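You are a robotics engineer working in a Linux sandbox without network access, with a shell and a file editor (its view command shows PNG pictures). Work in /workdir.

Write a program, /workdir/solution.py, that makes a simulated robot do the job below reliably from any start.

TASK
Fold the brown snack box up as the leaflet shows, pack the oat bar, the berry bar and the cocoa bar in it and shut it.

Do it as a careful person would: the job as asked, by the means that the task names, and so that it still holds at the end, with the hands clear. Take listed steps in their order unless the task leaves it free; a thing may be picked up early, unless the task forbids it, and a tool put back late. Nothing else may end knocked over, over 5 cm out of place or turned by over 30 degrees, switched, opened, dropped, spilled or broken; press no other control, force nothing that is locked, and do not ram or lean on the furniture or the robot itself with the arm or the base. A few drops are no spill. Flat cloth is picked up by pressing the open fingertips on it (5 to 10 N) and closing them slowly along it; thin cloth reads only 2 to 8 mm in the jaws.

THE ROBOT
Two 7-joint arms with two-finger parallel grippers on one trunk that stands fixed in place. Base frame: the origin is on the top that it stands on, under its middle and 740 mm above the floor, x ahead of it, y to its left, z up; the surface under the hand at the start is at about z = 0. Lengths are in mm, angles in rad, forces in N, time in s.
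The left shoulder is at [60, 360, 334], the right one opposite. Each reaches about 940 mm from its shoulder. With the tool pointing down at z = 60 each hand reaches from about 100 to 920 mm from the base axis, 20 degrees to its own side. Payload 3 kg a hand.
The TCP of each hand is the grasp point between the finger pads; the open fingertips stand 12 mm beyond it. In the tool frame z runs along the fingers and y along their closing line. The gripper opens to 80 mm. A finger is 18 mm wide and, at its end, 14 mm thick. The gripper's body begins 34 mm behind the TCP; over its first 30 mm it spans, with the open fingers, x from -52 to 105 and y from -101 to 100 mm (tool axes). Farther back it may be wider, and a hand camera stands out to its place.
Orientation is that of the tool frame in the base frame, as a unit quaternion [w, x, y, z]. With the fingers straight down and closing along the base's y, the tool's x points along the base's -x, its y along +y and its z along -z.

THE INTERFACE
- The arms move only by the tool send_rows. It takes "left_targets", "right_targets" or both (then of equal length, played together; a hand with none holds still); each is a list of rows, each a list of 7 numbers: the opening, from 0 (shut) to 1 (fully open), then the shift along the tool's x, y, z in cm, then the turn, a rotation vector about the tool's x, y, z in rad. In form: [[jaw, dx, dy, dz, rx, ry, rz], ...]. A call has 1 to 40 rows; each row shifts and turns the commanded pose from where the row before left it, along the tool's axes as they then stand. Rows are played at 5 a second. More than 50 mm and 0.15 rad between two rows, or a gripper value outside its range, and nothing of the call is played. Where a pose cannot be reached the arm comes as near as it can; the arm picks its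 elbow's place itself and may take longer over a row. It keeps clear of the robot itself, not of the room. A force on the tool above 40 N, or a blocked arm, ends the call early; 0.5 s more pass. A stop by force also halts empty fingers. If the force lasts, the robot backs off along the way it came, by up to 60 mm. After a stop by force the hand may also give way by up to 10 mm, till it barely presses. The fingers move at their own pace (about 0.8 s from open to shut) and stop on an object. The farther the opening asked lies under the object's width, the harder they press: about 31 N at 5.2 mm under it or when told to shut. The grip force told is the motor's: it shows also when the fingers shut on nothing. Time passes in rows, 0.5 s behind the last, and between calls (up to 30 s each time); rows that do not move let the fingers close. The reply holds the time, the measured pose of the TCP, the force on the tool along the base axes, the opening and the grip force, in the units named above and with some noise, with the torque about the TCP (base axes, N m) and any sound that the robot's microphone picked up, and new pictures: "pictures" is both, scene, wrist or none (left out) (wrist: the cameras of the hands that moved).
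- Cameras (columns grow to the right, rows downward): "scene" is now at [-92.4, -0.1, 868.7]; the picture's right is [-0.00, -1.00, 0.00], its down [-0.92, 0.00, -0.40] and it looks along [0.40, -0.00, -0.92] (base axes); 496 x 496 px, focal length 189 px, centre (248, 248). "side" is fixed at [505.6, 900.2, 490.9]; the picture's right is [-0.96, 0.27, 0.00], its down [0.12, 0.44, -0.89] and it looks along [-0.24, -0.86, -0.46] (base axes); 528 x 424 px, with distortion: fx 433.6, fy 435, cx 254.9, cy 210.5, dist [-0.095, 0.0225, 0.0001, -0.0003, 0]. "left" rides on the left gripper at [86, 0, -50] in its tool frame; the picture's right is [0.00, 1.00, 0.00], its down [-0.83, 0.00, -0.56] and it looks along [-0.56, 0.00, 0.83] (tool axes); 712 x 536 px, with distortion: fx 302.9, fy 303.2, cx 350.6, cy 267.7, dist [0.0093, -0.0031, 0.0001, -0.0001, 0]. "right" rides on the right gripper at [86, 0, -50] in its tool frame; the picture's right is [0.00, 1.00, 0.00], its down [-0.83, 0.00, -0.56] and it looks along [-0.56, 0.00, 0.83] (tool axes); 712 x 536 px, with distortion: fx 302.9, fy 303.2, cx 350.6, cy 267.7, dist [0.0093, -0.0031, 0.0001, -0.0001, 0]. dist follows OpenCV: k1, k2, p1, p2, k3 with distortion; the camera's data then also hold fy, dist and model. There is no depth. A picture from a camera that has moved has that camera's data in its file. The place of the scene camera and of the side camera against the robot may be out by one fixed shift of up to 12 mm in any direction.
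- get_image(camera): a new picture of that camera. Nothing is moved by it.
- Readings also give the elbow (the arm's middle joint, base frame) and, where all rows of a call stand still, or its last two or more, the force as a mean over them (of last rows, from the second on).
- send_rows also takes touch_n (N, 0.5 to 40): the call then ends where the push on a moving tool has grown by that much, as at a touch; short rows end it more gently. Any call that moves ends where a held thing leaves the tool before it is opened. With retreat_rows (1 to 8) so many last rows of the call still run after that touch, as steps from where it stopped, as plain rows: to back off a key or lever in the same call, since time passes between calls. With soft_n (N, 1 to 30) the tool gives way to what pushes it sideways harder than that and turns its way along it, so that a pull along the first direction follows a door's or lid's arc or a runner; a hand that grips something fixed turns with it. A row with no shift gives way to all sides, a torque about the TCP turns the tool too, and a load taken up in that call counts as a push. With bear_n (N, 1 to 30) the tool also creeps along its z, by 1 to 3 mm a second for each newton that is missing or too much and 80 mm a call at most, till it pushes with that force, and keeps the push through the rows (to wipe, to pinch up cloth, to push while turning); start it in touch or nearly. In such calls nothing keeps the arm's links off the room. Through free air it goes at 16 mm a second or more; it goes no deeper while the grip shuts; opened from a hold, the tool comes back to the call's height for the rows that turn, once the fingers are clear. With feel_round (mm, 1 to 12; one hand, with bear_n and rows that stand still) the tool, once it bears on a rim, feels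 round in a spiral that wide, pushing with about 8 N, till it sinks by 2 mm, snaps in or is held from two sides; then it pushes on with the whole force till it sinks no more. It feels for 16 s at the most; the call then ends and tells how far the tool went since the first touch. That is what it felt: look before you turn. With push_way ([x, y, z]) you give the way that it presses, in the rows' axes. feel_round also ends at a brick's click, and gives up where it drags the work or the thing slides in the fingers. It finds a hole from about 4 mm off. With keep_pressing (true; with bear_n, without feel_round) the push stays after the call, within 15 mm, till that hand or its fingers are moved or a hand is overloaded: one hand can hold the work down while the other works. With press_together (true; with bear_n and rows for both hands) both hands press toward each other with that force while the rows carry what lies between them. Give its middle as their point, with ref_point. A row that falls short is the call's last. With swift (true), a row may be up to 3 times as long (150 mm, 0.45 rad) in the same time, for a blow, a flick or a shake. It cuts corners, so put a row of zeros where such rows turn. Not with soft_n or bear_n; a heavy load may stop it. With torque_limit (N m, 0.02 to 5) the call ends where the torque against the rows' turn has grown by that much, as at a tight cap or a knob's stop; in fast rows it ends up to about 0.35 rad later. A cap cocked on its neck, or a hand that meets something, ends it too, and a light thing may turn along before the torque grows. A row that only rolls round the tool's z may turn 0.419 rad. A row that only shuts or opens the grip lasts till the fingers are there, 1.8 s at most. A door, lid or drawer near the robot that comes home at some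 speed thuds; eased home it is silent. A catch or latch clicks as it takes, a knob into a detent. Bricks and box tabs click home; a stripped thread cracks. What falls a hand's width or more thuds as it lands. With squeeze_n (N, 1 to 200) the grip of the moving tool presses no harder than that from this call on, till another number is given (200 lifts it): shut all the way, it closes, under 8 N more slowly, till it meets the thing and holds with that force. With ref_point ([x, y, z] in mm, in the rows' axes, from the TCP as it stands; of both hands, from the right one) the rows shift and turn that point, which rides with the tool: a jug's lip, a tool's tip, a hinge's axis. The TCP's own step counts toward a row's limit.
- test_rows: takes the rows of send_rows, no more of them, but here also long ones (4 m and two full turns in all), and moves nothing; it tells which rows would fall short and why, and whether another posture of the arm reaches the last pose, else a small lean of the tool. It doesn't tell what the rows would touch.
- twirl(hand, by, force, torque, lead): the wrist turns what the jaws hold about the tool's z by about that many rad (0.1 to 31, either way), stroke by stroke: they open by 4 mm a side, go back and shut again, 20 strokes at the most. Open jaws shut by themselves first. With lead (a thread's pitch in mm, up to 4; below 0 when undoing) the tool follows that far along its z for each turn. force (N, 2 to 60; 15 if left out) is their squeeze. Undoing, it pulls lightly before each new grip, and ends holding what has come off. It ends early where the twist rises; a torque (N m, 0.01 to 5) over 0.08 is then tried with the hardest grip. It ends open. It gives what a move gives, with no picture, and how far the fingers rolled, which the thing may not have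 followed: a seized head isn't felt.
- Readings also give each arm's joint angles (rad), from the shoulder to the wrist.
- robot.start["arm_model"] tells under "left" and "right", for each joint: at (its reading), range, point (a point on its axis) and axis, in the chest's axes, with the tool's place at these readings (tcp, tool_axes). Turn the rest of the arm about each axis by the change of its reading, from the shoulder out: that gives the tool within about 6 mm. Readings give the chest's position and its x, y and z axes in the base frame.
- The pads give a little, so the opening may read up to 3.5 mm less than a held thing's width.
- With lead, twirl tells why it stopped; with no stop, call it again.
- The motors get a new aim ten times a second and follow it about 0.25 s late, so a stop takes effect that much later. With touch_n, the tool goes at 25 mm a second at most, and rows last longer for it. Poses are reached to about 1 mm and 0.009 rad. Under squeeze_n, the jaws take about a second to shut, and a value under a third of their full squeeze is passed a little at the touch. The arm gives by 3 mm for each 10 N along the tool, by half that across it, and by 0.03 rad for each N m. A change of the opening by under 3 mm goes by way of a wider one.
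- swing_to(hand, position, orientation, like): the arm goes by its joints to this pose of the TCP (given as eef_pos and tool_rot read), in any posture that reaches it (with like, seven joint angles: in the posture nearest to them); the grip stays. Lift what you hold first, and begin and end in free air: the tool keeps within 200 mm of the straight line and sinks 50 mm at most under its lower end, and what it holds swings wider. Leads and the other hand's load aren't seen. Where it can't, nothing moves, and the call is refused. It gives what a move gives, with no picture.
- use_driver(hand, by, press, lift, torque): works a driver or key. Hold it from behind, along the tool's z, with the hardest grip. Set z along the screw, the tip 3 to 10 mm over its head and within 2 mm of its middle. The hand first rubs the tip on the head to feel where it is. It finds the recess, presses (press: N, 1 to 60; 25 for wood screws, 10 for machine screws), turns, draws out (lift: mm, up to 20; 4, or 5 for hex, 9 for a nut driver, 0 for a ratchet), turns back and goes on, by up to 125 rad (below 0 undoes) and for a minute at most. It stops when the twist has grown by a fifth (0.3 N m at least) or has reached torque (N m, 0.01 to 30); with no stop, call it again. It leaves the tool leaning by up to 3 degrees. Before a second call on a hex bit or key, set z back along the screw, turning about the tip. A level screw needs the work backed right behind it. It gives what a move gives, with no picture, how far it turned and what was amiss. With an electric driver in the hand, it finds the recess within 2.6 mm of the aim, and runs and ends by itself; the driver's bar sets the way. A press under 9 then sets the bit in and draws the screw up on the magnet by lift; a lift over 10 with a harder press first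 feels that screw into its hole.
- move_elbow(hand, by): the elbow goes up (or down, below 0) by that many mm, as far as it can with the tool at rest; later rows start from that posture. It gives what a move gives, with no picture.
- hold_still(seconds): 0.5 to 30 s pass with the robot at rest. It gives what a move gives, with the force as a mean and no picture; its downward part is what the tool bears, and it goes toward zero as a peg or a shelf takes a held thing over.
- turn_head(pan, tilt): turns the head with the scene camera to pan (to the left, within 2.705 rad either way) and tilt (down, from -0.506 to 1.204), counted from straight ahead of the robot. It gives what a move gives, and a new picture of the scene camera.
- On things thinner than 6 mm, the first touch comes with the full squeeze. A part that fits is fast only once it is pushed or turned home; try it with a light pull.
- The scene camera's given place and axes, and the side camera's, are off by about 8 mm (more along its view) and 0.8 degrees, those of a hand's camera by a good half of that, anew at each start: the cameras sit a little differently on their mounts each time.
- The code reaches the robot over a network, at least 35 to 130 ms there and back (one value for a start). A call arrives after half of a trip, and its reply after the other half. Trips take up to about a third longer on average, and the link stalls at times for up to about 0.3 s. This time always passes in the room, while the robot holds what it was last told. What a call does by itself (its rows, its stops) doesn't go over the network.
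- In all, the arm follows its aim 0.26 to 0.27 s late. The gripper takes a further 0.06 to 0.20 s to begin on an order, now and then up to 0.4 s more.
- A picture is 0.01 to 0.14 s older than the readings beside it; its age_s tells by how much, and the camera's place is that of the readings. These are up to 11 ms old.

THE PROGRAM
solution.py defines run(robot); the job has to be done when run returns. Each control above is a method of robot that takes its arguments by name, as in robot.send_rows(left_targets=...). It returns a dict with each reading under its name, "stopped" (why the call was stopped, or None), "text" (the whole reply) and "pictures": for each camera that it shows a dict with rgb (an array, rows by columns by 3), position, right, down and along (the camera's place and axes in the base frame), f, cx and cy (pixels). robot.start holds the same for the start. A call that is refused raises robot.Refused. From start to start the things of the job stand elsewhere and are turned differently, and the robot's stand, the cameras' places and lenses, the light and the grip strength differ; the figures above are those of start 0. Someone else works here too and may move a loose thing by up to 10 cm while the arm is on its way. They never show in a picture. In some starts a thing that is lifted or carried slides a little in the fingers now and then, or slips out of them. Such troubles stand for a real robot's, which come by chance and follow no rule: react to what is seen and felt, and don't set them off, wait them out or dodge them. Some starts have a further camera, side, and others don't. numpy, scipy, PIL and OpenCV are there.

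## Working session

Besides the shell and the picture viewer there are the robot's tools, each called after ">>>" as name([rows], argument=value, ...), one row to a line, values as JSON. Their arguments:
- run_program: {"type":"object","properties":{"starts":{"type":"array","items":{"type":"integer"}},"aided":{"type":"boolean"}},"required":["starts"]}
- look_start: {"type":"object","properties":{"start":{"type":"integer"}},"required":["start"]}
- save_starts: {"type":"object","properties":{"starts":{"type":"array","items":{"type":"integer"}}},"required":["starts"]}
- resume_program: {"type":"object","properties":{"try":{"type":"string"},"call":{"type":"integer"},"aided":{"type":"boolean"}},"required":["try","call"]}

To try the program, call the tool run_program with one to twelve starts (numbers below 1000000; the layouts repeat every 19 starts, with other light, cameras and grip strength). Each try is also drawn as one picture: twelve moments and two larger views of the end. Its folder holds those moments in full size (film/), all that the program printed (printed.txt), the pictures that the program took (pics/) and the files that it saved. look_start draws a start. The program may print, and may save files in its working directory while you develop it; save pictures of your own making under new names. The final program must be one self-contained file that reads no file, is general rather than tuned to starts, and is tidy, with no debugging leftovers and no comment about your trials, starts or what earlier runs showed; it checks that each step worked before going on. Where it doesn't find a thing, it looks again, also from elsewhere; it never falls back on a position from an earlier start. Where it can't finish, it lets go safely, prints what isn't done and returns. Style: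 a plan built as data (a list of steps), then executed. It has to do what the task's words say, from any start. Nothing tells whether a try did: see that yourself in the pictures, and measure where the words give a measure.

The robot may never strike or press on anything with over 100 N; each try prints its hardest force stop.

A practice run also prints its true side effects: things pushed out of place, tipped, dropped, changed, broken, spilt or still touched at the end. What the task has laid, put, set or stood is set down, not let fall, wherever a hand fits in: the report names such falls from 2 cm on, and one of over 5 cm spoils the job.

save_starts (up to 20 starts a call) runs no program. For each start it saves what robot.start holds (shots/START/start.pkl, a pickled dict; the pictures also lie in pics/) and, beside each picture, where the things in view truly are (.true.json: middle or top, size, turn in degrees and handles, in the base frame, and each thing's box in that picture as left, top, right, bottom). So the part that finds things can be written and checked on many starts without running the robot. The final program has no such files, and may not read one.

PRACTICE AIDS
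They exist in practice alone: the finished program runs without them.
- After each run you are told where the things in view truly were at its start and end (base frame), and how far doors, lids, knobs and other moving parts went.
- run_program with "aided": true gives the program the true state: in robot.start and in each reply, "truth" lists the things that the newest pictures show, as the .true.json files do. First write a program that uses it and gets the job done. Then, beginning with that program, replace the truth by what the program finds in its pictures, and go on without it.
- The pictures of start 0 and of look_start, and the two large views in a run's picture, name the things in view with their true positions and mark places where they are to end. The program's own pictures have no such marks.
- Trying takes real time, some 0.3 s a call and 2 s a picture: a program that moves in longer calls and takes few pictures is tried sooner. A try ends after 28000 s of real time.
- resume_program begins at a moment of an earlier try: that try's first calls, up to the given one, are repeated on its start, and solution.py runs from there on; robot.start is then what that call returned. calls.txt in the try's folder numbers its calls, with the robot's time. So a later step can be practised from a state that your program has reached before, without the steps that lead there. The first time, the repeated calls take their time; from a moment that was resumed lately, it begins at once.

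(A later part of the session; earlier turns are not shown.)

```bash
cd /workdir && ls && wc -l core.py arms.py ways.py eyes.py job.py dbg.py && cat mk.sh && cat core.py
```

```text
arms.py
bot.py
bt.py
col.py
cols.pkl
core.py
dbg.py
dev.py
dry.py
dryall.sh
ev.py
ev2.py
eyes.py
eyes_old.py
job.py
job_aided.py
kin.py
lay.py
lay2.py
lg.sh
lib0.py
looks.py
mk.sh
mont.py
mv.py
o0
o1
o19.py
off.pkl
old
ops.py
ov.py
ov2.py
panda.py
pics
res.py
runs
s1.py
s10.py
s11.py
s12.py
s2.py
s3.py
s4.py
s5.py
s6.py
s7.py
s8.py
s9.py
scan.py
shots
solution.py
st.py
start0
stn.py
sub.py
t.py
t1.py
t2.py
t3.py
tips.py
tri.py
ub.pkl
ub.py
ways.py
x_roll.txt
   367 core.py
   234 arms.py
   313 ways.py
   409 eyes.py
   609 job.py
   122 dbg.py
  2054 total
cat core.py arms.py ways.py $EYES job.py dbg.py > solution.py; cat >> solution.py
import math
from collections import namedtuple
from itertools import product

import cv2
import numpy as np
from scipy.spatial.transform import Rotation

X, Y, Z = np.eye(3)
OTHER = {'left': 'right', 'right': 'left'}


class Trouble(Exception):
    """A step cannot be carried out."""


# ---------------------------------------------------------------- geometry

def vec(*parts):
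    return np.array(parts, float)


def norm(v):
    return np.linalg.norm(v, axis=-1)


def sin(deg):
    return math.sin(math.radians(deg))


def cos(deg):
    return math.cos(math.radians(deg))


def wrap(deg, period=360):
    return (deg + period / 2) % period - period / 2


def rot(axis, deg):
    x, y, z = axis
    K = np.array([[0, -z, y], [z, 0, -x], [-y, x, 0]])
    return np.eye(3) + sin(deg) * K + (1 - cos(deg)) * K @ K


def rotvec(R):
    return Rotation.from_matrix(R).as_rotvec()


def heading(deg):
    return vec(cos(deg), sin(deg), 0)


def down(azimuth, lean=0, roll=0):
    """Fingers down, the camera toward azimuth; lean > 0 tips the wrist to the camera's side."""
    return rot(Z, azimuth) @ rot(Y, lean) @ rot(X, roll) @ np.diag([1., -1, -1])


def between(a, b, step, turn=0.14):
    """Evenly spaced poses after a, up to and including b."""
    rv = rotvec(a[1].T @ b[1])
    n = max(1, math.ceil(max(norm(b[0] - a[0]) / step, norm(rv) / turn)))
    return [(a[0] + (b[0] - a[0]) * k / n, a[1] @ Rotation.from_rotvec(rv * k / n).as_matrix())
            for k in range(1, n + 1)]


# ---------------------------------------------------------------- the arms

DH = [(0, 334, 0), (0, 0, -90), (0, 316, 90), (82.5, 0, 90), (-82.5, 384, -90), (0, 0, 90), (88, 0, 90)]
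SIGN = {'right': vec(1, 1, 1, -1, 1, -1, 1), 'left': vec(-1, 1, -1, -1, -1, -1, -1)}
ZERO = vec(0, 0, 0, 0, 0, math.pi, 0)
LIMITS = np.array([[-2.862, 2.862], [-1.728, 1.728], [-2.862, 2.862], [0.105, 3.037],
                   [-2.862, 2.862], [-0.576, 3.124], [-3.648, 2.077]])
BASE = {'left': vec(60, 360, 0), 'right': vec(60, -360, 0)}
TOOL = np.array([[-1, 0, 0, 0], [0, -1, 0, 0], [0, 0, 1, 207], [0, 0, 0, 1.]])
HAND, FINGER = 8, 9
# Spheres that cover an arm: link, centre in the link's frame, radius.
SPHERES = np.array(
    [(0, 0, 0, 20, 75), (0, 0, 0, 80, 65), (0, 0, 0, 140, 58), (0, -70, 30, 25, 55), (0, -70, -30, 25, 55),
     (1, 0, -75, 0, 56), (1, 0, -30, 0, 60), (1, 0, -25, -70, 58), (1, 0, 0, -130, 60),
     (2, 0, 0, 30, 58), (2, 0, 0, 75, 56), (2, 0, -70, 25, 58), (2, 0, -130, 0, 58), (2, 0, -180, 0, 56),
     (3, 0, 0, -100, 58), (3, 25, 15, -55, 56), (3, 82, 58, 0, 54), (3, 82, 25, 0, 55),
     (4, 0, 0, 25, 55), (4, 0, 0, 58, 54), (4, -55, 50, 15, 56), (4, -82, 100, 0, 57),
     (5, 0, 35, 0, 50), (5, 0, 82, 0, 49), (5, 0, 0, -230, 56), (5, 0, 35, -180, 52), (5, 0, 72, -135, 34),
     (5, 0, 85, -95, 32), (5, 0, 88, -55, 38),
     (6, 0, 0, 5, 50), (6, 45, 0, 0, 50), (6, 88, 38, 0, 45), (6, 88, -10, 0, 46),
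     (7, 0, 0, 70, 46), (7, 0, 55, 85, 28), (7, 0, -55, 85, 28)]
    + [(HAND, 0, y, z, r) for y in range(-80, 81, 20) for z, r in ((-55, 23), (-85, 28))]
    + [(HAND, -35, 0, -54, 21), (HAND, -35, 0, -70, 21), (HAND, 45, 0, -88, 14), (HAND, 66, 0, -78, 12),
       (HAND, 88, 0, -66, 23)]
    + [(FINGER, 0, s * y, z, r) for s in (1, -1) for y, z, r in ((8, 3, 10), (10, -18, 13))], float)
LINK, RADIUS = SPHERES[:, 0].astype(int), SPHERES[:, 4]
MAST = np.array([(0, 0, 15, 48), (0, 0, 55, 40), (50, 10, 90, 18), (50, -10, 90, 18)]
                + [(x, 0, 90, 28) for x in (20, -20, -60, -100)]
                + [(-6 - 0.195 * (z - 100), 0, z, 21) for z in range(110, 860, 20)], float)


def frames(hand, Q):
    """Frames of the base, the seven links and the tool for each row of joint angles."""
    angles = SIGN[hand] * Q + ZERO
    c, s = np.cos(angles), np.sin(angles)
    F = np.zeros((len(Q), 9, 4, 4))
    F[:, 0] = np.eye(4)
    F[:, 0, :3, 3] = BASE[hand]
    for j, (a, d, twist) in enumerate(DH):
        ca, sa = round(cos(twist)), round(sin(twist))
        T = np.zeros((len(Q), 4, 4))
        T[:, 0, 0], T[:, 0, 1] = c[:, j], -s[:, j]
        T[:, 1, 0], T[:, 1, 1] = s[:, j] * ca, c[:, j] * ca
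        T[:, 2, 0], T[:, 2, 1] = s[:, j] * sa, c[:, j] * sa
        T[:, :, 2:] = [[0, a], [-sa, -sa * d], [ca, ca * d], [0, 1]]
        F[:, j + 1] = F[:, j] @ T
    F[:, 8] = F[:, 7] @ TOOL
    return F


def tool_pose(hand, q):
    T = frames(hand, q[None])[0, 8]
    return T[:3, 3], T[:3, :3]


def solve(hand, P, R, Q, pull=0):
    """Joint angles near Q for the poses P, R, and which of them were reached."""
    rest, Q = Q, Q.copy()
    todo = np.arange(len(Q))
    for k in range(pull + 14):
        F = frames(hand, Q[todo])
        miss = np.c_[(P[todo] - F[:, 8, :3, 3]) / 300, rotvec(R[todo] @ F[:, 8, :3, :3].transpose(0, 2, 1))]
        if k >= pull:
            off = np.abs(miss).max(1) > 1e-3
            todo, F, miss = todo[off], F[off], miss[off]
            if not len(todo):
                break
        axes = F[:, 1:8, :3, 2] * SIGN[hand][:, None]
        Jt = np.concatenate([np.cross(axes, (F[:, 8:, :3, 3] - F[:, 1:8, :3, 3]) / 300), axes], 2)
        J = Jt.transpose(0, 2, 1)
        drift = (0.7 * (k < pull) * (rest[todo] - Q[todo]))[..., None]
        step = (drift + Jt @ np.linalg.solve(J @ Jt + 1e-5 * np.eye(6), miss[..., None] - J @ drift))[..., 0]
        Q[todo] += step * np.minimum(1, 0.5 / (np.abs(step).max(1, keepdims=True) + 1e-9))
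    reached = np.ones(len(Q), bool)
    reached[todo] = False
    return Q, reached


def usual_posture(hand, P, R, swivel):
    wrist, sign = P - R[:, :, 2] * 207 - BASE[hand], SIGN[hand][0]
    bearing = np.arctan2(wrist[:, 1], wrist[:, 0])
    roll = math.pi - sign * (np.arctan2(-R[:, 0, 1], R[:, 1, 1]) + math.pi - bearing)
    one = np.ones(len(P))
    return np.c_[sign * bearing - 1.2 * swivel, 0.1 - 0.3 * np.abs(swivel) * one, 1.2 * swivel * one, 2.5 * one,
                 0.6 * swivel * one, 0.6 * one, (roll + 3.927) % (2 * math.pi) - 3.927]


def joint_room(Q):
    return np.minimum(Q - LIMITS[:, 0], LIMITS[:, 1] - Q).min(-1)


def spheres(hand, Q, jaw):
    centres = SPHERES[:, 1:4].copy()
    if hand == 'left':
        centres[np.isin(LINK, (1, 3, 5)), 1] *= -1
        centres[np.isin(LINK, (2, 4, 6)), 2] *= -1
    centres[LINK == FINGER, 1] += np.sign(centres[LINK == FINGER, 1]) * 40 * jaw
    F = frames(hand, Q)[:, np.minimum(LINK, HAND)]
    return (F[..., :3, :3] @ centres[..., None])[..., 0] + F[..., :3, 3]


def distances(A, B):
    squares = (A * A).sum(-1)[..., None] + (B * B).sum(-1)[..., None, :] - 2 * A @ np.swapaxes(B, -1, -2)
    return np.sqrt(np.maximum(squares, 0))


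def arms_apart(A, B):
    """Gap between two arms' spheres; hands are known better than links and may come closer."""
    sure = 15 * np.outer(LINK >= HAND, LINK >= HAND)
    return (distances(A, B) - (RADIUS[:, None] + RADIUS - sure)).min((-1, -2))


# ---------------------------------------------------------------- the box

def both_sides(name, parent, hinge, outward, outline):
    return {name + tag: (parent.replace('*', tag), (s * hinge[0], hinge[1]), (s * outward[0], outward[1]),
                         [(s * u, v) for u, v in outline][::s]) for tag, s in (('+', 1), ('-', -1))}


def symmetric(half):
    return half + [(-u, v) for u, v in half[::-1]]


# Panels of the flat blank in the box's frame (u across, v toward the front wall):
# parent, a point on the crease, direction away from the parent, outline.
PANELS = {
    'floor': (None, (0, -91.5), (0, 1), symmetric([(86.3, -91.5), (86.3, 91.5)])),
    **both_sides('side', 'floor', (86.3, 0), (1, 0), [(86.3, -89), (135.3, -89), (135.3, 89), (86.3, 89)]),
    **both_sides('front ear', 'side*', (112, 88), (0, 1),
                 [(90.5, 89), (133, 89), (133, 129.5), (123, 149.5), (90.5, 149.5)]),
    **both_sides('back ear', 'side*', (112, -88), (0, -1),
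                 [(91.5, -89), (91.5, -143.5), (123, -143.5), (133, -123.5), (133, -89)]),
    'front': ('floor', (0, 91.5), (0, 1), symmetric([(88.5, 91.5), (88.5, 138.5)])),
    'top': ('front', (0, 138.5), (0, 1), symmetric([(86, 138.5), (86, 145.6)])),
    'inner': ('top', (0, 145.6), (0, 1), symmetric([(84.5, 145.6), (82, 192.5)])),
    'back': ('floor', (0, -91.5), (0, -1), symmetric([(88.5, -139), (88.5, -91.5)])),
    'lid': ('back', (0, -139), (0, -1), symmetric([(84, -312), (84, -139)])),
    'flap': ('lid', (0, -312), (0, -1), symmetric([(67, -353), (78, -312)])),
    **both_sides('wing', 'lid', (82, -225), (1, 0),
                 [(84, -306), (123, -291), (123, -187), (106, -159), (92, -147), (84, -145)])}
CARD, WALL = 3.0, 50.5
BAR, BATTERY = vec(120, 36, 19), vec(140, 68, 26)
SIZES = {'oat': BAR, 'berry': BAR, 'cocoa': BAR, 'battery': BATTERY}


class Box:
    """Where the box lies, how far each crease is folded and how far the tray is tipped back (degrees)."""

    def __init__(self, xy=(0, 0), yaw=0, angles=None):
        self.xy, self.yaw = vec(*xy[:2]), yaw
        self.angles = {**dict.fromkeys(PANELS, 0.0), **(angles or {})}

    def moved(self, xy, yaw):
        return Box(xy, yaw, self.angles)

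    def folded(self, angles):
        return Box(self.xy, self.yaw, {**self.angles, **angles})

    @property
    def R(self):
        return rot(Z, self.yaw)

    def at(self, *p):
        return np.r_[self.xy, 0] + self.R @ vec(*p)

    def local(self, p):
        return (p - np.r_[self.xy, 0]) @ self.R

    def pose(self, p, R):
        return self.at(*p), self.R @ R

    def placements(self):
        """For each panel the turn and shift that take its flat outline to where it is."""
        placed = {}
        for name, (parent, hinge, outward, _) in PANELS.items():
            R0, t0 = placed[parent] if parent else (self.R, np.r_[self.xy, 0])
            R, pivot = rot((outward[1], -outward[0], 0), self.angles[name]), vec(*hinge, CARD / 2)
            placed[name] = (R0 @ R, t0 + R0 @ (pivot - R @ pivot))
        return placed

    def outline(self, names=PANELS):
        return np.vstack([np.c_[PANELS[name][3], np.zeros(len(PANELS[name][3]))] @ R.T + t
                          for name, (R, t) in self.placements().items() if name in names])

    def blocks(self):
        blocks = []
        for name, (R, t) in self.placements().items():
            outline = np.array(PANELS[name][3])
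            low, high = outline.min(0), outline.max(0)
            blocks.append((R, t + R @ vec(*(low + high) / 2, CARD / 2), vec(*(high - low) / 2, CARD / 2)))
        return blocks


# ---------------------------------------------------------------- planning

def block_gap(P, radii, blocks):
    gap = np.full(P.shape[:-2], 999.0)
    for R, centre, half in blocks:
        d = np.abs((P - centre) @ R) - half
        gap = np.minimum(gap, (norm(np.maximum(d, 0)) + np.minimum(d.max(-1), 0) - radii).min(-1))
    return gap


def easel_gap(P, radii, xy, yaw):
    L = (P - np.r_[xy, 0]) @ rot(Z, yaw)
    faces = np.maximum(-0.879 * (L[..., 0] + 96.5) + 0.477 * L[..., 2], 0.986 * (L[..., 0] - 96.5) + 0.166 * L[..., 2])
    section, end = np.maximum(faces, L[..., 2] - 265), np.abs(L[..., 1]) - 210
    outside = np.hypot(np.maximum(section, 0), np.maximum(end, 0))
    return (outside + np.minimum(np.maximum(section, end), 0) - radii).min(-1)


# One hand's way through some poses, as wished and as the arm would take it.
Way = namedtuple('Way', 'hand jaw poses cost detail', defaults=(0, None))
Track = namedtuple('Track', 'way Q spheres room cost')


class Room:
    """What the arms have to keep clear of."""

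    def __init__(self):
        self.box, self.easel, self.things, self.carrier = Box(), None, {}, None
        self.wall, self.ahead = -555, 610
        self.barred = []        # postures to which the robot found no way

    def gaps(self, hand, Q, jaw, fingers=True):
        P = spheres(hand, Q, jaw)
        moving, outer = LINK >= 2, (LINK >= 5) & (fingers | (LINK < FINGER))
        M, O = P[:, moving], P[:, outer]
        gaps = {
            'joints': joint_room(Q) * 200,
            'mast': (distances(M, MAST[:, :3]) - RADIUS[moving, None] - MAST[:, 3]).min((1, 2)),
            'itself': (distances(O, P[:, LINK <= 1]) - RADIUS[outer, None] - RADIUS[LINK <= 1]).min((1, 2)),
            'wall': (M[..., 1] - RADIUS[moving]).min(1) - self.wall,
            'ahead': (np.maximum(self.ahead - O[..., 0] + 0.3 * O[..., 2], O[..., 2] - 280) - RADIUS[outer]).min(1),
            'table': (O[..., 2] - RADIUS[outer]).min(1) + 10,
            'box': block_gap(O, RADIUS[outer], self.box.blocks()) + 10,
            'things': block_gap(O, RADIUS[outer], self.things.values()) + 10}
        if self.easel:
            gaps['easel'] = easel_gap(M, RADIUS[moving], *self.easel)
        if 'battery' in self.things:
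            gaps['battery'] = block_gap(P[:, LINK == FINGER], RADIUS[LINK == FINGER], [self.things['battery']]) + 4
        if hand == self.carrier:
            tool = frames(hand, Q)[:, None, 8, :3]
            bar = tool[..., 3] - 10 * Z + vec(-44, 0, 44)[:, None] * np.cross(tool[..., 1], Z)
            gaps['bar to easel'], gaps['bar to box'] = easel_gap(bar, 28, *self.easel), block_gap(bar, 22, self.box.blocks())
        return P, gaps

    def tracks(self, ways, ignore=(), swivels=(0, 0.35, -0.35, 0.7, -0.7)):
        """All postures that take the ways, best first; from its third pose on a way may move the box."""
        found = []
        for hand, jaw, count in sorted({(w.hand, w.jaw, len(w.poses)) for w in ways}):
            group = [w for w in ways if (w.hand, w.jaw, len(w.poses)) == (hand, jaw, count)]
            index, swivel = np.repeat(np.arange(len(group)), len(swivels)), np.tile(swivels, len(group))
            P, R = (np.array([[pose[i] for pose in w.poses] for w in group]) for i in (0, 1))
            Q = usual_posture(hand, P[index, 0], R[index, 0], swivel)
            room, history = np.full(len(Q), 999.0), []
            for k in range(count):
                if not len(Q):
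                    break
                Q, reached = solve(hand, P[index, k], R[index, k], Q, pull=0 if k else 8)
                S, gaps = self.gaps(hand, Q, jaw, fingers=False)
                wrist = P[index, k] - 207 * R[index, k, :, 2] - BASE[hand]
                gaps['cramped'] = np.maximum(norm(wrist[:, :2]) - 245, wrist[:, 2] - 470)
                room = np.min([room] + [gap for name, gap in gaps.items()
                                        if name not in ignore and (name != 'box' or k < 2)], 0)
                keep = reached & (room > 0)
                history = [(q[keep], s[keep]) for q, s in history + [(Q, S)]]
                Q, room, index, swivel = Q[keep], room[keep], index[keep], swivel[keep]
            found += [Track(group[index[i]], np.array([q[i] for q, _ in history]), np.array([s[i] for _, s in history]),
                            room[i], group[index[i]].cost + 4 * abs(swivel[i])) for i in range(len(Q))]
        found = [t for t in found if not any(t.way.hand == hand and np.abs(t.Q[0] - q).max() < 0.2 for hand, q in self.barred)]
        return sorted(found, key=lambda t: -merit(t.room, t.cost))


AMPLE = 35


def merit(room, cost):
    return np.minimum(room, AMPLE) - cost


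def best_pair(workers, holders, extra=lambda worker, holder: 0):
    """The tracks for two hands that leave the most room, and that room."""
    best = (-999, None, None, -999)
    for worker in workers:
        side, y = np.sign(BASE[worker.way.hand][1]), worker.way.poses[0][0][1]
        mates = [(t, worker.cost + t.cost + extra(worker.way.detail, t.way.detail) + max(0, side * (t.way.poses[0][0][1] - y) - 60) / 4)
                 for t in holders if t.way.hand != worker.way.hand]
        mates = [(t, cost) for t, cost in mates if merit(min(worker.room, t.room), cost) > best[0]]
        if not mates:
            continue
        cost, room = vec(*(c for _, c in mates)), vec(*(min(t.room, worker.room) for t, _ in mates))
        alive = np.arange(len(mates))
        for k, held in [(k, -1) for k in range(len(worker.spheres))[::-1]] + [(0, 0)]:
            if len(alive):
                others = np.array([mates[i][0].spheres[held] for i in alive])
                room[alive] = np.minimum(room[alive], arms_apart(worker.spheres[k], others))
                alive = alive[merit(room[alive], cost[alive]) > best[0]]
        if len(alive):
            i = alive[np.argmax(merit(room[alive], cost[alive]))]
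            best = (merit(room[i], cost[i]), worker, mates[i][0], room[i])
    return best[1:]
```

```bash
cd /workdir && cat arms.py
```

```text
# ---------------------------------------------------------------- moving

TIP = 12.2          # the fingertips stand this far beyond the TCP
LEAST_ROOM = 6


def parked(hand, position, azimuth):
    p, R = vec(*position)[None], down(azimuth)[None]
    return solve(hand, p, R, usual_posture(hand, p, R, 0), pull=8)[0][0]


PARKED = {'left': parked('left', (280, 530, 380), 160), 'right': parked('right', (330, -378, 370), 180)}


class Arms:
    """Moves the two arms and keeps track of what they were last told."""

    def __init__(self, robot, room):
        self.robot, self.room, self.reply = robot, room, robot.start
        self.jaw = {hand: round(min(1.0, self.width(hand) / 80), 1) for hand in OTHER}
        self.aim = {hand: self.pose(hand) for hand in OTHER}
        self.engaged, self.clicks = set(), 0
        self.random = np.random.default_rng(0)

    def pose(self, hand):
        w, x, y, z = self.reply[hand + '_tool_rot']
        return vec(*self.reply[hand + '_eef_pos']), Rotation.from_quat([x, y, z, w]).as_matrix()

    def joints(self, hand):
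        return vec(*self.reply[hand + '_joint angles'])

    def force(self, hand):
        return vec(*self.reply[hand + '_contact_force'])

    def width(self, hand):
        return self.reply[hand + '_width']

    def body(self, hand):
        return spheres(hand, self.joints(hand)[None], self.jaw[hand])[0]

    def rows(self, hand, poses, step):
        """Rows from the last aim through the poses; a pose's third item is a new opening."""
        last, rows = self.aim[hand], []
        for pose in poses:
            part = between(last, pose, step)
            jaws = np.linspace(self.jaw[hand], pose[2] if len(pose) > 2 else self.jaw[hand], len(part) + 1)[1:]
            for jaw, (p, R) in zip(jaws, part):
                rows.append([float(x) for x in (jaw, *((p - last[0]) @ last[1] / 10), *rotvec(last[1].T @ R))])
                last = (p, R)
            self.jaw[hand] = float(jaws[-1])
        return rows

    def move(self, hand, *poses, step=40, still=0, push=None, may_stop=False, **options):
        """Takes the tool through the poses; tells whether it got to the end."""
        rows = self.rows(hand, poses, step)
        rows += [[self.jaw[hand], 0, 0, 0, 0, 0, 0]] * still
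        if push is not None:
            options['push_way'] = [float(x) for x in push @ self.aim[hand][1]]
        stopped = None
        while rows and not stopped:
            self.reply = self.robot.send_rows(**{hand + '_targets': rows[:40]}, pictures='none', **options)
            stopped = self.reply['stopped'] or ('out of reach' in self.reply['text'] and 'out of reach')
            self.clicks += sum(line.count('click') for line in self.reply['text'].split('\n') if 'heard' in line)
            rows = rows[40:]
        wanted = poses[-1][:2] if poses else self.aim[hand]
        (p, R), force = self.pose(hand), self.force(hand)
        loaded = norm(force) > 2
        if loaded:
            p = p - R @ (vec(0.15, 0.15, 0.3) * (force @ R))
        if stopped:
            self.aim[hand] = (p, R if norm(rotvec(R.T @ wanted[1])) > 0.02 else wanted[1])
        elif 'bear_n' in options or (norm(force) < 12 and np.abs(p - wanted[0]).max() > 1.6):
            self.aim[hand] = (p, wanted[1])
        else:
            self.aim[hand] = wanted
        if stopped and not may_stop:
            raise Trouble(f'the {hand} hand was stopped: {stopped}')
        return not stopped

    def shift(self, hand, by, **options):
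        p, R = self.aim[hand]
        return self.move(hand, (p + by, R), **options)

    def grip(self, hand, jaw, **options):
        if jaw != self.jaw[hand] or options:
            self.jaw[hand] = jaw
            self.move(hand, still=1, **options)

    def wait(self, seconds):
        self.reply = self.robot.hold_still(seconds=seconds)

    def release(self, hand):
        if hand in self.engaged:
            self.engaged.discard(hand)
            self.shift(hand, 8 * Z, may_stop=True)

    def rise(self, hand, height=85):
        self.release(hand)
        for _ in range(3):
            if self.aim[hand][0][2] > height - 2 or self.shift(hand, Z * (height - self.aim[hand][0][2]), may_stop=True):
                return

    def routes(self, hand, goal, search, vias=(), margin=26):
        """Lists of postures that lead to the goal by free straight joint moves, simple ones first."""
        start, other = self.joints(hand), self.body(OTHER[hand])

        def gaps(Q):
            S, found = self.room.gaps(hand, Q, self.jaw[hand])
            return np.array([found.pop('joints') + 20, arms_apart(S, other), *found.values()])

        at_ends = gaps(np.array([start, goal])).min(1, keepdims=True)
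        need = np.minimum(np.minimum(at_ends - 3, 0.65 * at_ends), margin)

        def free(a, b):
            Q = np.linspace(a, b, int(np.abs(b - a).max() / 0.04) + 2)
            return (gaps(Q[len(Q) // 8::len(Q) // 4 + 1]) >= need).all() and (gaps(Q) >= need).all()

        def escapes(q):
            (p, R), side = tool_pose(hand, q), np.sign(BASE[hand][1])
            steps = np.array([(0, 0, 60), (0, 0, 130), (0, 0, 220), (60, 0, 130), (0, 100 * side, 60),
                              (60, 120 * side, 150), (80, 0, 260), (0, -50 * side, 100)])
            Q, reached = solve(hand, p + steps, np.tile(R, (len(steps), 1, 1)), np.tile(q, (len(steps), 1)))
            Q = [*Q[reached]] + [q + vec(0, -a, 0, -b, 0, a + b, 0) for a, b in ((0.3, 0), (0.35, 0.25), (0.6, 0.4))]
            return [[q]] + [[q, higher] for higher in Q if free(q, higher)]

        def shortened(path):
            k = next(k for k in range(len(path) - 1, 0, -1) if k == 1 or free(path[0], path[k]))
            return [path[k]] + (shortened(path[k:]) if k < len(path) - 1 else [])

        if free(start, goal):
            yield [goal]
        for via in vias:
            path = [start, *via, goal]
            if all(free(a, b) for a, b in zip(path, path[1:])):
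                yield shortened(path)
        trees = escapes(start), escapes(goal)
        joined = [a + b[::-1] for a in trees[0] for b in trees[1]][1:]
        for path in sorted(joined, key=lambda path: norm(np.diff(path, axis=0)).sum() + 0.3 * len(path)):
            if all(free(a, b) for a, b in zip(path, path[1:])):
                yield path[1:]
        for k in range(2000 if search else 0):
            mine, yours = trees[k % 2], trees[1 - k % 2]
            path = mine[self.random.integers(len(mine))]
            path = path + [path[-1] + self.random.normal(0, 0.25, 7)]
            if free(*path[-2:]):
                mine.append(path)
                mate = min(yours, key=lambda p: norm(p[-1] - path[-1]))
                if free(path[-1], mate[-1]):
                    a, b = (mate, path) if k % 2 else (path, mate)
                    yield shortened(a + b[::-1])

    def leg(self, hand, goal):
        """One straight joint move; a short one goes by rows where the robot will not swing."""
        start, (p, R) = self.joints(hand), tool_pose(hand, goal)
        x, y, z, w = Rotation.from_matrix(R).as_quat().tolist()
        try:
            self.reply = self.robot.swing_to(hand=hand, position=p.tolist(), orientation=[w, x, y, z], like=goal.tolist())
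        except self.robot.Refused:
            return np.abs(goal - start).max() < 0.7 and self.move(
                hand, *[tool_pose(hand, q) for q in np.linspace(start, goal, 7)[1:]], may_stop=True)
        self.aim[hand] = self.pose(hand)
        if self.reply['stopped']:
            raise Trouble(f'the {hand} arm was stopped: {self.reply["stopped"]}')
        return True

    def try_swing(self, hand, goal, search=False):
        if np.abs(self.joints(hand) - goal).max() < 0.02:
            return True
        routes = self.routes(hand, goal, search)
        for _ in range(5):
            route, before = next(routes, None), self.reply
            if route is None or all(self.leg(hand, q) for q in route):
                return route is not None
            if self.reply is not before:
                routes = self.routes(hand, goal, search)
        return False

    def swing(self, hand, goal):
        other = OTHER[hand]
        if self.try_swing(hand, goal):
            return
        if other not in self.engaged:
            self.rise(other)
            self.try_swing(other, PARKED[other])
        if not self.try_swing(hand, goal, search=True):
            self.room.barred.append((hand, goal))
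            raise Trouble(f'no free way for the {hand} arm')

    def glide(self, hand, goal):
        """Like a swing, but low and in short legs, through the lane between the robot and the leaflet."""
        Q = np.linspace(self.joints(hand), goal, 8)
        F = frames(hand, Q)[:, 8]
        line, vias = np.linspace(F[0, :3, 3], F[-1, :3, 3], 8), []
        for up, x in product((0, 50, 100), (300, 275, 250, 340)):
            lane = np.maximum(x, 60 + np.sqrt(np.maximum(0, (x + 25) ** 2 - (line[:, 1] - BASE[hand][1]) ** 2)))
            via, reached = solve(hand, np.c_[lane, line[:, 1], line[:, 2] + up], F[:, :3, :3], Q)
            vias += [via[reached], via[1:-1][reached[1:-1]]]
        route = next(self.routes(hand, goal, True, vias, 12), None)
        if route is None:
            raise Trouble(f'no free way for the {hand} arm')
        for a, b in zip([Q[0]] + route, route):
            for q in np.linspace(a, b, int(np.abs(b - a).max() / 0.5) + 2)[1:]:
                p, R = tool_pose(hand, q)
                p[2] = max(p[2], line[:, 2].min())
                if not self.leg(hand, solve(hand, p[None], R[None], q[None])[0][0]):
                    raise Trouble(f'no free way for the {hand} arm')

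    def park(self, hand):
        self.rise(hand)
        self.swing(hand, PARKED[hand])

    def begin(self, track):
        """Brings a hand to the start of its track, with the other arm out of the way."""
        hand, other = track.way.hand, OTHER[track.way.hand]
        self.rise(hand)
        if other not in self.engaged and arms_apart(track.spheres, self.body(other)).min() < 40:
            self.park(other)
        self.grip(hand, track.way.jaw)
        self.swing(hand, track.Q[0])
        return hand

    def options(self, ways, ignore=()):
        """The tracks for these ways that leave room for the other arm, best first."""
        found = []
        for track in self.room.tracks([w for w in ways if w.hand not in self.engaged], ignore):
            other = OTHER[track.way.hand]
            body = self.body(other) if other in self.engaged else spheres(other, PARKED[other][None], 1)[0]
            found.append(track._replace(room=min(track.room, arms_apart(track.spheres, body).min())))
        return sorted((t for t in found if t.room >= LEAST_ROOM), key=lambda t: -merit(t.room, t.cost))

    def choose(self, ways, ignore=()):
        return next(iter(self.options(ways, ignore)), None)
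```

```bash
cd /workdir && cat ways.py
```

```text
# ---------------------------------------------------------------- where the fingers go

Edge = namedtuple('Edge', 'azimuth crease length')
EDGES = {'side+': Edge(0, 86.3, 49), 'side-': Edge(180, 86.3, 49), 'front': Edge(90, 91.5, 101),
         'flap': Edge(-90, 312, 41), 'wing+': Edge(0, 82, 41), 'wing-': Edge(180, 82, 41)}
BACK_CREASE = vec(0, -91.5, 1.5)


def sign_of(name):
    return 1 if name.endswith('+') else -1


def tips_at(box, p, R):
    return box.pose(p - R[:, 2] * TIP, R)


def lies_flat(box, u, v, azimuth):
    """Whether there is flat card under both open fingertips."""
    flat = [np.float32(PANELS[name][3]) for name, (R, _) in box.placements().items() if R[2, 2] > 0.995]
    tips = [vec(u, v, 0) + a * heading(azimuth) + b * heading(azimuth + 90) for a in (-15, 15) for b in (-62, 62)]
    return all(any(cv2.pointPolygonTest(outline, tuple(tip[:2]), False) >= 0 for outline in flat) for tip in tips)


def holding(box, spots, azimuths, leans=(0, -15, -30)):
    """Ways to press the card down with the open fingertips."""
    return [Way(hand, 1.0, [tips_at(box, vec(u, v, z), down(az, lean)) for z in (70, CARD)], abs(lean) / 10, (u, v, az, lean))
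            for (u, v), az in product(spots, azimuths) if lies_flat(box, u, v, az) for lean, hand in product(leans, OTHER)]


def holding_lid(box, spots, azimuths):
    """Ways to press the raised lid down on the table, which tips the tray up."""
    def on_lid(u, v, R, angle, above=0):
        T, R = rot(X, -angle), rot(X, -0.6 * angle) @ R
        p = BACK_CREASE + T @ (vec(u, v, CARD) - BACK_CREASE)
        return tips_at(box, p + Z * (above + 54 * abs(R[:, 1] @ T[:, 2])), R)

    raised = box.angles['back']
    return [Way(hand, 1.0, [on_lid(u, v, down(az, lean), *at) for at in ((raised, 25), (raised,), (raised / 2,), (0,))],
                abs(lean) / 10, (u, v, az, lean))
            for (u, v), az, lean, hand in product(spots, azimuths, (0, -15, -30), OTHER)]


class Lifter:
    """The flat side of the shut fingers, facing the free edge of a panel."""

    def __init__(self, box, edge, along, flipped):
        self.box, self.edge, self.along = box, edge, along
        self.R = rot(Z, edge.azimuth) @ rot(Y, -1.5) @ rot(X, 4) @ down(180 * flipped)
        self.face = vec(8.7 if flipped else -8.7, 0, TIP)
        self.inward = -box.R @ heading(edge.azimuth)

    def pose(self, out, z):
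        """The face's lower edge that far out from the crease and that high."""
        azimuth = self.edge.azimuth
        p = heading(azimuth) * (self.edge.crease + out) + heading(azimuth + 90) * self.along + Z * z
        return self.box.pose(p - self.R @ self.face, self.R)

    def place(self, p, R):
        p = self.box.local(p + R @ self.face)
        return p @ heading(self.edge.azimuth) - self.edge.crease, p[2]

    def folding(self, angle):
        """First the face pushes the panel's edge, then the fingertip its outside, at last straight down."""
        length = self.edge.length
        if angle < 80:
            return self.pose(length * cos(angle), length * sin(angle) - 10)
        radius = (length - 8) * (cos(136) / cos(angle) if angle > 136 else 1)
        return self.pose(radius * cos(angle) + 1.5 * sin(angle), 1.5 + radius * sin(angle) - 1.5 * cos(angle))


def lifting(box, name, alongs, end):
    edge, ways = EDGES[name], []
    for along, flipped, hand in product(alongs, (0, 1), OTHER):
        lifter = Lifter(box, edge, along, flipped)
        ways.append(Way(hand, 0.0, [lifter.pose(edge.length + 6, 70), lifter.pose(edge.length + 6, 1), lifter.pose(*end)],
                        abs(along - np.mean(alongs)) / 20 + 3 * flipped, (along, flipped)))
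    return ways


def side_ways(box, name):
    s = sign_of(name)
    spots = [(-s * d, v) for d in (30, 60) for v in (-60, -30, 0, 30, 60)]
    return (lifting(box, name, (-65, -35, 0, 35, 65), (-30, 30)), holding(box, spots, (0, 25, -25, 180, 155, 205)),
            lambda lifter, holder: max(0, abs(lifter[0] * s - holder[1]) - 25) / 3)


def peg(box, name, angle, azimuth, lean, z=16):
    """The shut fingers against the outside of an ear that stands at that angle."""
    su, sv, R = sign_of(name), 1 if name.startswith('front') else -1, down(azimuth, lean)
    along, normal = vec(-su * sin(angle), sv * cos(angle), 0), vec(-su * cos(angle), -sv * sin(angle), 0)
    radius = np.interp(angle, (10, 60), (51 + 3 * sv, 40))
    p = vec(su * 88, sv * 88, z + TIP) + along * radius - normal * (np.abs(normal @ R) @ vec(9.5, 16, 0) + 1.5)
    return box.pose(p, R)


def ear_ways(box, name, start, top):
    corner = vec(*PANELS[name][1])
    sweep = [(start, 70), *product(np.linspace(start, top, 5), [16])]
    pegs = [Way(hand, 0.0, [peg(box, name, a, az, lean, z) for a, z in sweep],
                abs(lean) / 3, (az, lean)) for az, lean, hand in product(range(0, 360, 30), (0, 12, -12), OTHER)]
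    spots = [spot for spot in product((-50, -20, 20, 50), (-210, -170, -115, -50, 0, 50, 115, 145))
             if 130 < norm(spot - corner) < 290]
    return (pegs, holding(box, spots, range(0, 360, 45), (0, -20)),
            lambda _, holder: max(0, norm(holder[:2] - corner) - 190) / 10)


def front_ways(box):
    return lifting(box, 'front', (-12, 0, 12), (-42, 50)), holding(box, [(u, -58) for u in (-20, 0, 20)], (-90,), (0,))


def inner_wall(front, top, inner, along):
    """A point on the inner wall's outside, as distance from the front crease and height."""
    total = front + top + inner
    return (47 * heading(front) + 7.1 * heading(front + top) + along * heading(total) + 1.5 * heading(total - 90)
            + 1.5 * Y)[:2]


def fork(box, u, azimuth, inner, outer, z):
    """Jaws astride the front wall, their pads that far outside its crease."""
    return (*tips_at(box, vec(u, 91.5 + (inner + outer) / 2, z), down(azimuth)), (outer - inner) / 80)


def fork_ways(box):
    forks = [Way(hand, 0.5, [fork(box, u, az, out, out + 40, z)[:2] for out, z in ((70, 110), (70, 72), (-25, 50), (-30, 20))],
                 abs(u) / 10, (u, az)) for u, az, hand in product((-48, -25, 0, 25, 48), (0, 180), OTHER)]
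    return (forks, holding(box, list(product((-20, 0, 20), (-118, -170))), (90, -90), (0, -20)),
            lambda _, holder: abs(holder[1] + 118) / 8)


def tipping(box, u, azimuth, angle, z=36):
    """A hand on the front wall, with the tray tipped that far about the back crease."""
    R = rot(X, angle)
    return box.pose(BACK_CREASE + R @ (vec(u, 88, z) - BACK_CREASE), R @ down(azimuth))


def tipping_ways(box):
    return [Way(hand, 0.5, [tipping(box, u, az, 0, 85)] + [tipping(box, u, az, a) for a in (0, 30, 60, 90)],
                abs(u) / 10, (u, az)) for u, az, hand in product((-30, 0, 30), (0, 180), OTHER)]


def lid_pressed(box):
    return box.folded({'floor': box.angles['back'], 'lid': 0})


def lid_part_ways(box, name):
    if name == 'flap':
        return (lifting(box, name, (-30, 0, 30), (-15, 25)),
                holding_lid(box, list(product((-15, 0, 15), (-180, -205))), (90, -90)))
    s = sign_of(name)
    return (lifting(box, name, (-270 * s, -240 * s, -210 * s), (-25, 12)),
            holding_lid(box, list(product((-30 * s, -55 * s), (-245, -225))), (0, 25, -25, 180, 155, 205)),
            lambda lifter, holder: max(0, abs(lifter[0] * s - holder[1]) - 20) / 3)


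# The lid's way over: angles of the back wall and the lid, the finger's distance from the lid's crease, the hand's tilt.
LID_WAY = [(20, 0, 162, 45), (41, 2, 162, 45), (53, 3, 162, 45), (68, 6, 150, 45), (80, 14, 148, 45), (88, 26, 120, 45),
           (90, 38, 68, 45), (90, 48, 66, 45), (90, 59, 67, 42), (90, 65, 68, 39), (90, 79, 68, 31.5), (90, 90, 68, 29.5)]


def pusher(box, u, azimuth, lean, total, behind=0, above=0):
    """The open jaws at the lid's outside: the front finger pushes it, the rear one ends behind the back wall."""
    back, _, reach, tilt = (np.interp(total, [b + a for b, a, _, _ in LID_WAY], column) for column in zip(*LID_WAY))
    R, across = rot(X, tilt) @ rot(Y, lean) @ down(azimuth), rot(X, tilt) @ Y
    normal, along = rot(X, -total) @ -Z, rot(X, -total) @ -Y
    p = BACK_CREASE + vec(u, -behind, above) + rot(X, -back) @ (-47 * Y) + normal * (1.5 + 8.7 * abs(normal @ R[:, 0]))
    if total < 60:
        p += 174.5 * along + rot(X, tilt - 15) @ (-11 * Z) - 14.3 * across
    else:
        p += reach * along + normal * 14.3 * max(0, -normal @ across)
    return tips_at(box, p - 40 * across, R)


def tucker(box, u, v, z, lean=25):
    """The shut fingers before the box; v and z are those of the lower edge that faces it."""
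    R = down(90, lean)
    return tips_at(box, vec(u, v, z) + 8.7 * R[:, 0], R)


def on_flap(box, u, total, flap, off=0, reach=22):
    a = 180 - total
    p = vec(-91.5, 48.5, 0) + 173 * heading(a) + reach * heading(a - flap) + (1.5 + off) * heading(a - flap + 90)
    return tucker(box, u, p[0], p[1])


def lid_path(box):
    """Total angles and offsets for the pusher; a lid that stands up by itself is met from behind."""
    start = box.angles['back'] + box.angles['lid']
    if start > 70:
        return [(138, 190, 75), (138, 190), (138, 90), (138,)]
    return [(start, 25, 75), (start, 25), (start,)] + [(b + a,) for b, a, _, _ in LID_WAY if start + 5 < b + a <= 138]


def shutting_ways(box):
    pushers = [Way('right', 1.0, [pusher(box, *how, *at) for at in lid_path(box) + [(180,)]], abs(how[0]) / 4 + how[2] / 2, how)
               for how in product((-20, 0, 20), (0, 180), (0, 10, 20))]
    tuckers = [Way('left', 0.0, [tucker(box, u, v, z, 30) for v, z in ((140, 125), (125, 45), (93.5, 40))]
                   + [tucker(box, u, 78, 55)], abs(u) / 10, u) for u in (-20, 0, 20)]
    return pushers, tuckers


def stops(box, goal, count):
    """The box on its way to the goal, never nearer to the leaflet than need be."""
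    way = [box.moved(box.xy + (goal.xy - box.xy) * k / count, box.yaw + (goal.yaw - box.yaw) * k / count)
           for k in range(count + 1)]
    for stop in way[1:-1]:
        stop.xy[0] -= max(0, stop.outline()[:, 0].max() - max(410, box.outline()[:, 0].max(), goal.outline()[:, 0].max()))
    return way


def trailed(box, spot, stiffness, by):
    """Where the blank gets to when one spot of it is drawn along: it trails behind like a cart."""
    arm, yaw = spot + 65 * Y, box.yaw
    for _ in range(6):
        yaw += math.degrees(np.cross(rot(Z, yaw) @ arm, by / 6)[2] / (arm @ arm + stiffness))
    return box.moved(box.at(*spot) + by - rot(Z, yaw) @ spot, yaw)


def sliding_ways(box, goal):
    """One corner of the shut fingers pressed on a flat panel; strokes that end nearer the goal cost less."""
    def miss(end):
        return (norm(end.xy - goal.xy) / 4 + 2 * max(0, abs(end.yaw - goal.yaw) - 17)
                + max(0, end.outline()[:, 0].max() - 410))

    ways = []
    for name, (R, _) in box.placements().items():
        outline = np.array(PANELS[name][3])
        middle, half = (outline.min(0) + outline.max(0)) / 2, np.ptp(outline, axis=0) / 2
        spread = [(-50, 0, 50) if size > 80 else (0,) for size in half]
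        for offset, longest in product(product(*spread), (170, 70)) if R[2, 2] > 0.995 and half.min() > 15 else ():
            spot = vec(*middle + offset, 0)
            by = box.moved(goal.xy, np.clip(box.yaw, goal.yaw - 12, goal.yaw + 12)).at(*spot) - box.at(*spot)
            by *= min(1, longest / max(norm(by), 1))
            end = trailed(box, spot, 150 ** 2 + 11 * half @ half, by)
            if miss(end) < miss(box) - 1.5:
                tip, cost = box.at(*spot) + CARD * Z, miss(end)
                ways += [Way(hand, 0.0, [(p + 65 * Z, R), (p, R), (p + 1.08 * by, R), (p + by + 70 * Z, R)], cost, end)
                         for azimuth, hand in product(range(0, 360, 45), OTHER)
                         for R in [down(azimuth, -10, 8)] for p in [tip - R @ vec(-8.7, 14.3, TIP)]]
    return ways


def hooking_ways(box, by):
    """The open fingers behind the shut box's far wall, to draw it toward the robot."""
    return [Way(hand, 1.0, [tips_at(box, vec(u, 0, z), down(*attitude)) for u, z in ((104, 100), (104, 39), (100 - by, 39))])
            for attitude, hand in product(((180, 10), (0, -10)), OTHER)]


def on_wall(box, u, v, azimuth, z):
    return box.pose((u, v, z), down(azimuth))


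def carrying_ways(box, goal):
    walls, way = [sign_of(name) for name in ('side+', 'side-') if box.angles[name] > 65], stops(box, goal, 4)
    return [Way(hand, 0.5, [on_wall(stop, s * 89, v, az, z) for stop, z in ((box, 85), *product(way, [low]), (goal, 85))],
                abs(v) / 20 + (low - 36) / 4 + max(0, *(-np.sign(BASE[hand][1]) * stop.at(s * 89, v, 0)[1] - 100 for stop in way)) / 4,
                (s * 89, v, az, low))
            for s, v, az, low, hand in product(walls, (-50, 0, 50), (90, -90), (36, 45), OTHER)]


def on_leaflet(xy, yaw, side, back=0, before=0, lift=0):
    """The jaws astride the middle of the leaflet's top edge, or that far back from it and before the sheet."""
    up = vec(0.477, 0, 0.879) / math.hypot(0.477, 0.879)
    R = rot(Z, yaw) @ np.c_[side * Y, np.cross(-up, side * Y), -up]
    return np.r_[xy, lift] + rot(Z, yaw) @ (vec(49, 0, 264) + up * (back - 18) + np.cross(up, Y) * before), R


def leaflet_ways(place, goal):
    return [Way(hand, 0.8, [on_leaflet(*at, side, back, 12) for at, back in ((place, 70), (place, 0), (goal, 0), (goal, 70))],
                4 * (side * BASE[hand][1] < 0), side) for side, hand in product((1, -1), OTHER)]


# Where a bar lies: the middle of its underside and the direction of its length.
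Place = namedtuple('Place', 'x y z yaw')


def block(place, size):
    return rot(Z, place.yaw), vec(*place[:3]) + Z * size[2] / 2, size / 2


def footprint(place, length=BAR[0], width=BAR[1]):
    grid = np.array(list(product(np.linspace(-0.5, 0.5, 13), np.linspace(-0.5, 0.5, 7), (0,))))
    return vec(*place[:3]) + grid * (length, width, 0) @ rot(Z, place.yaw).T


def reaches_into(place, area, margin=8):
    corners = footprint(place, *(BAR[:2] + 2 * margin))[[0, 6, 90, 84], :2]
    return cv2.intersectConvexConvex(area, np.float32(corners))[0] > 0


def on_bar(place, lean=0, above=0):
    return vec(*place[:3]) + Z * (7 + TIP + above + 6 * abs(sin(lean))), down(place.yaw, lean)


def bar_ways(places, leans, hands, lift):
    """The jaws across a bar that lies, or is to lie, at one of the places; these come with their costs."""
    return [Way(hand, 0.65, [on_bar(turned, lean, above) for above in (max(lift, 70), 0, lift)], cost + abs(lean) / 4, (turned, lean))
            for (place, cost), turn, lean, hand in product(places, (0, 180), leans, hands)
            for turned in [place._replace(yaw=place.yaw + turn)]]


def dragging_ways(place, by):
    """The half open fingertips pressed on a bar's top, the hand lying along it."""
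    top = vec(*place[:3]) + Z * (BAR[2] + TIP)
    return [Way(hand, 0.5, [(p, down(place.yaw + turn)) for p in (top + 65 * Z, top, top + by)])
            for turn, hand in product((90, -90), OTHER)]


def viewing_ways(target, distance, hands):
    """Ways to have a hand's camera look at the target from that far, best from straight above."""
    return [Way(hand, 1.0, [(target - R @ (distance * vec(-sin(24), 0, cos(24)) + vec(86, 0, -50)), R)], (lean + 24) / 2, az)
            for hand, az, lean in product(hands, range(0, 360, 30), (-24, -5, 15)) for R in [down(az, lean)]]
```

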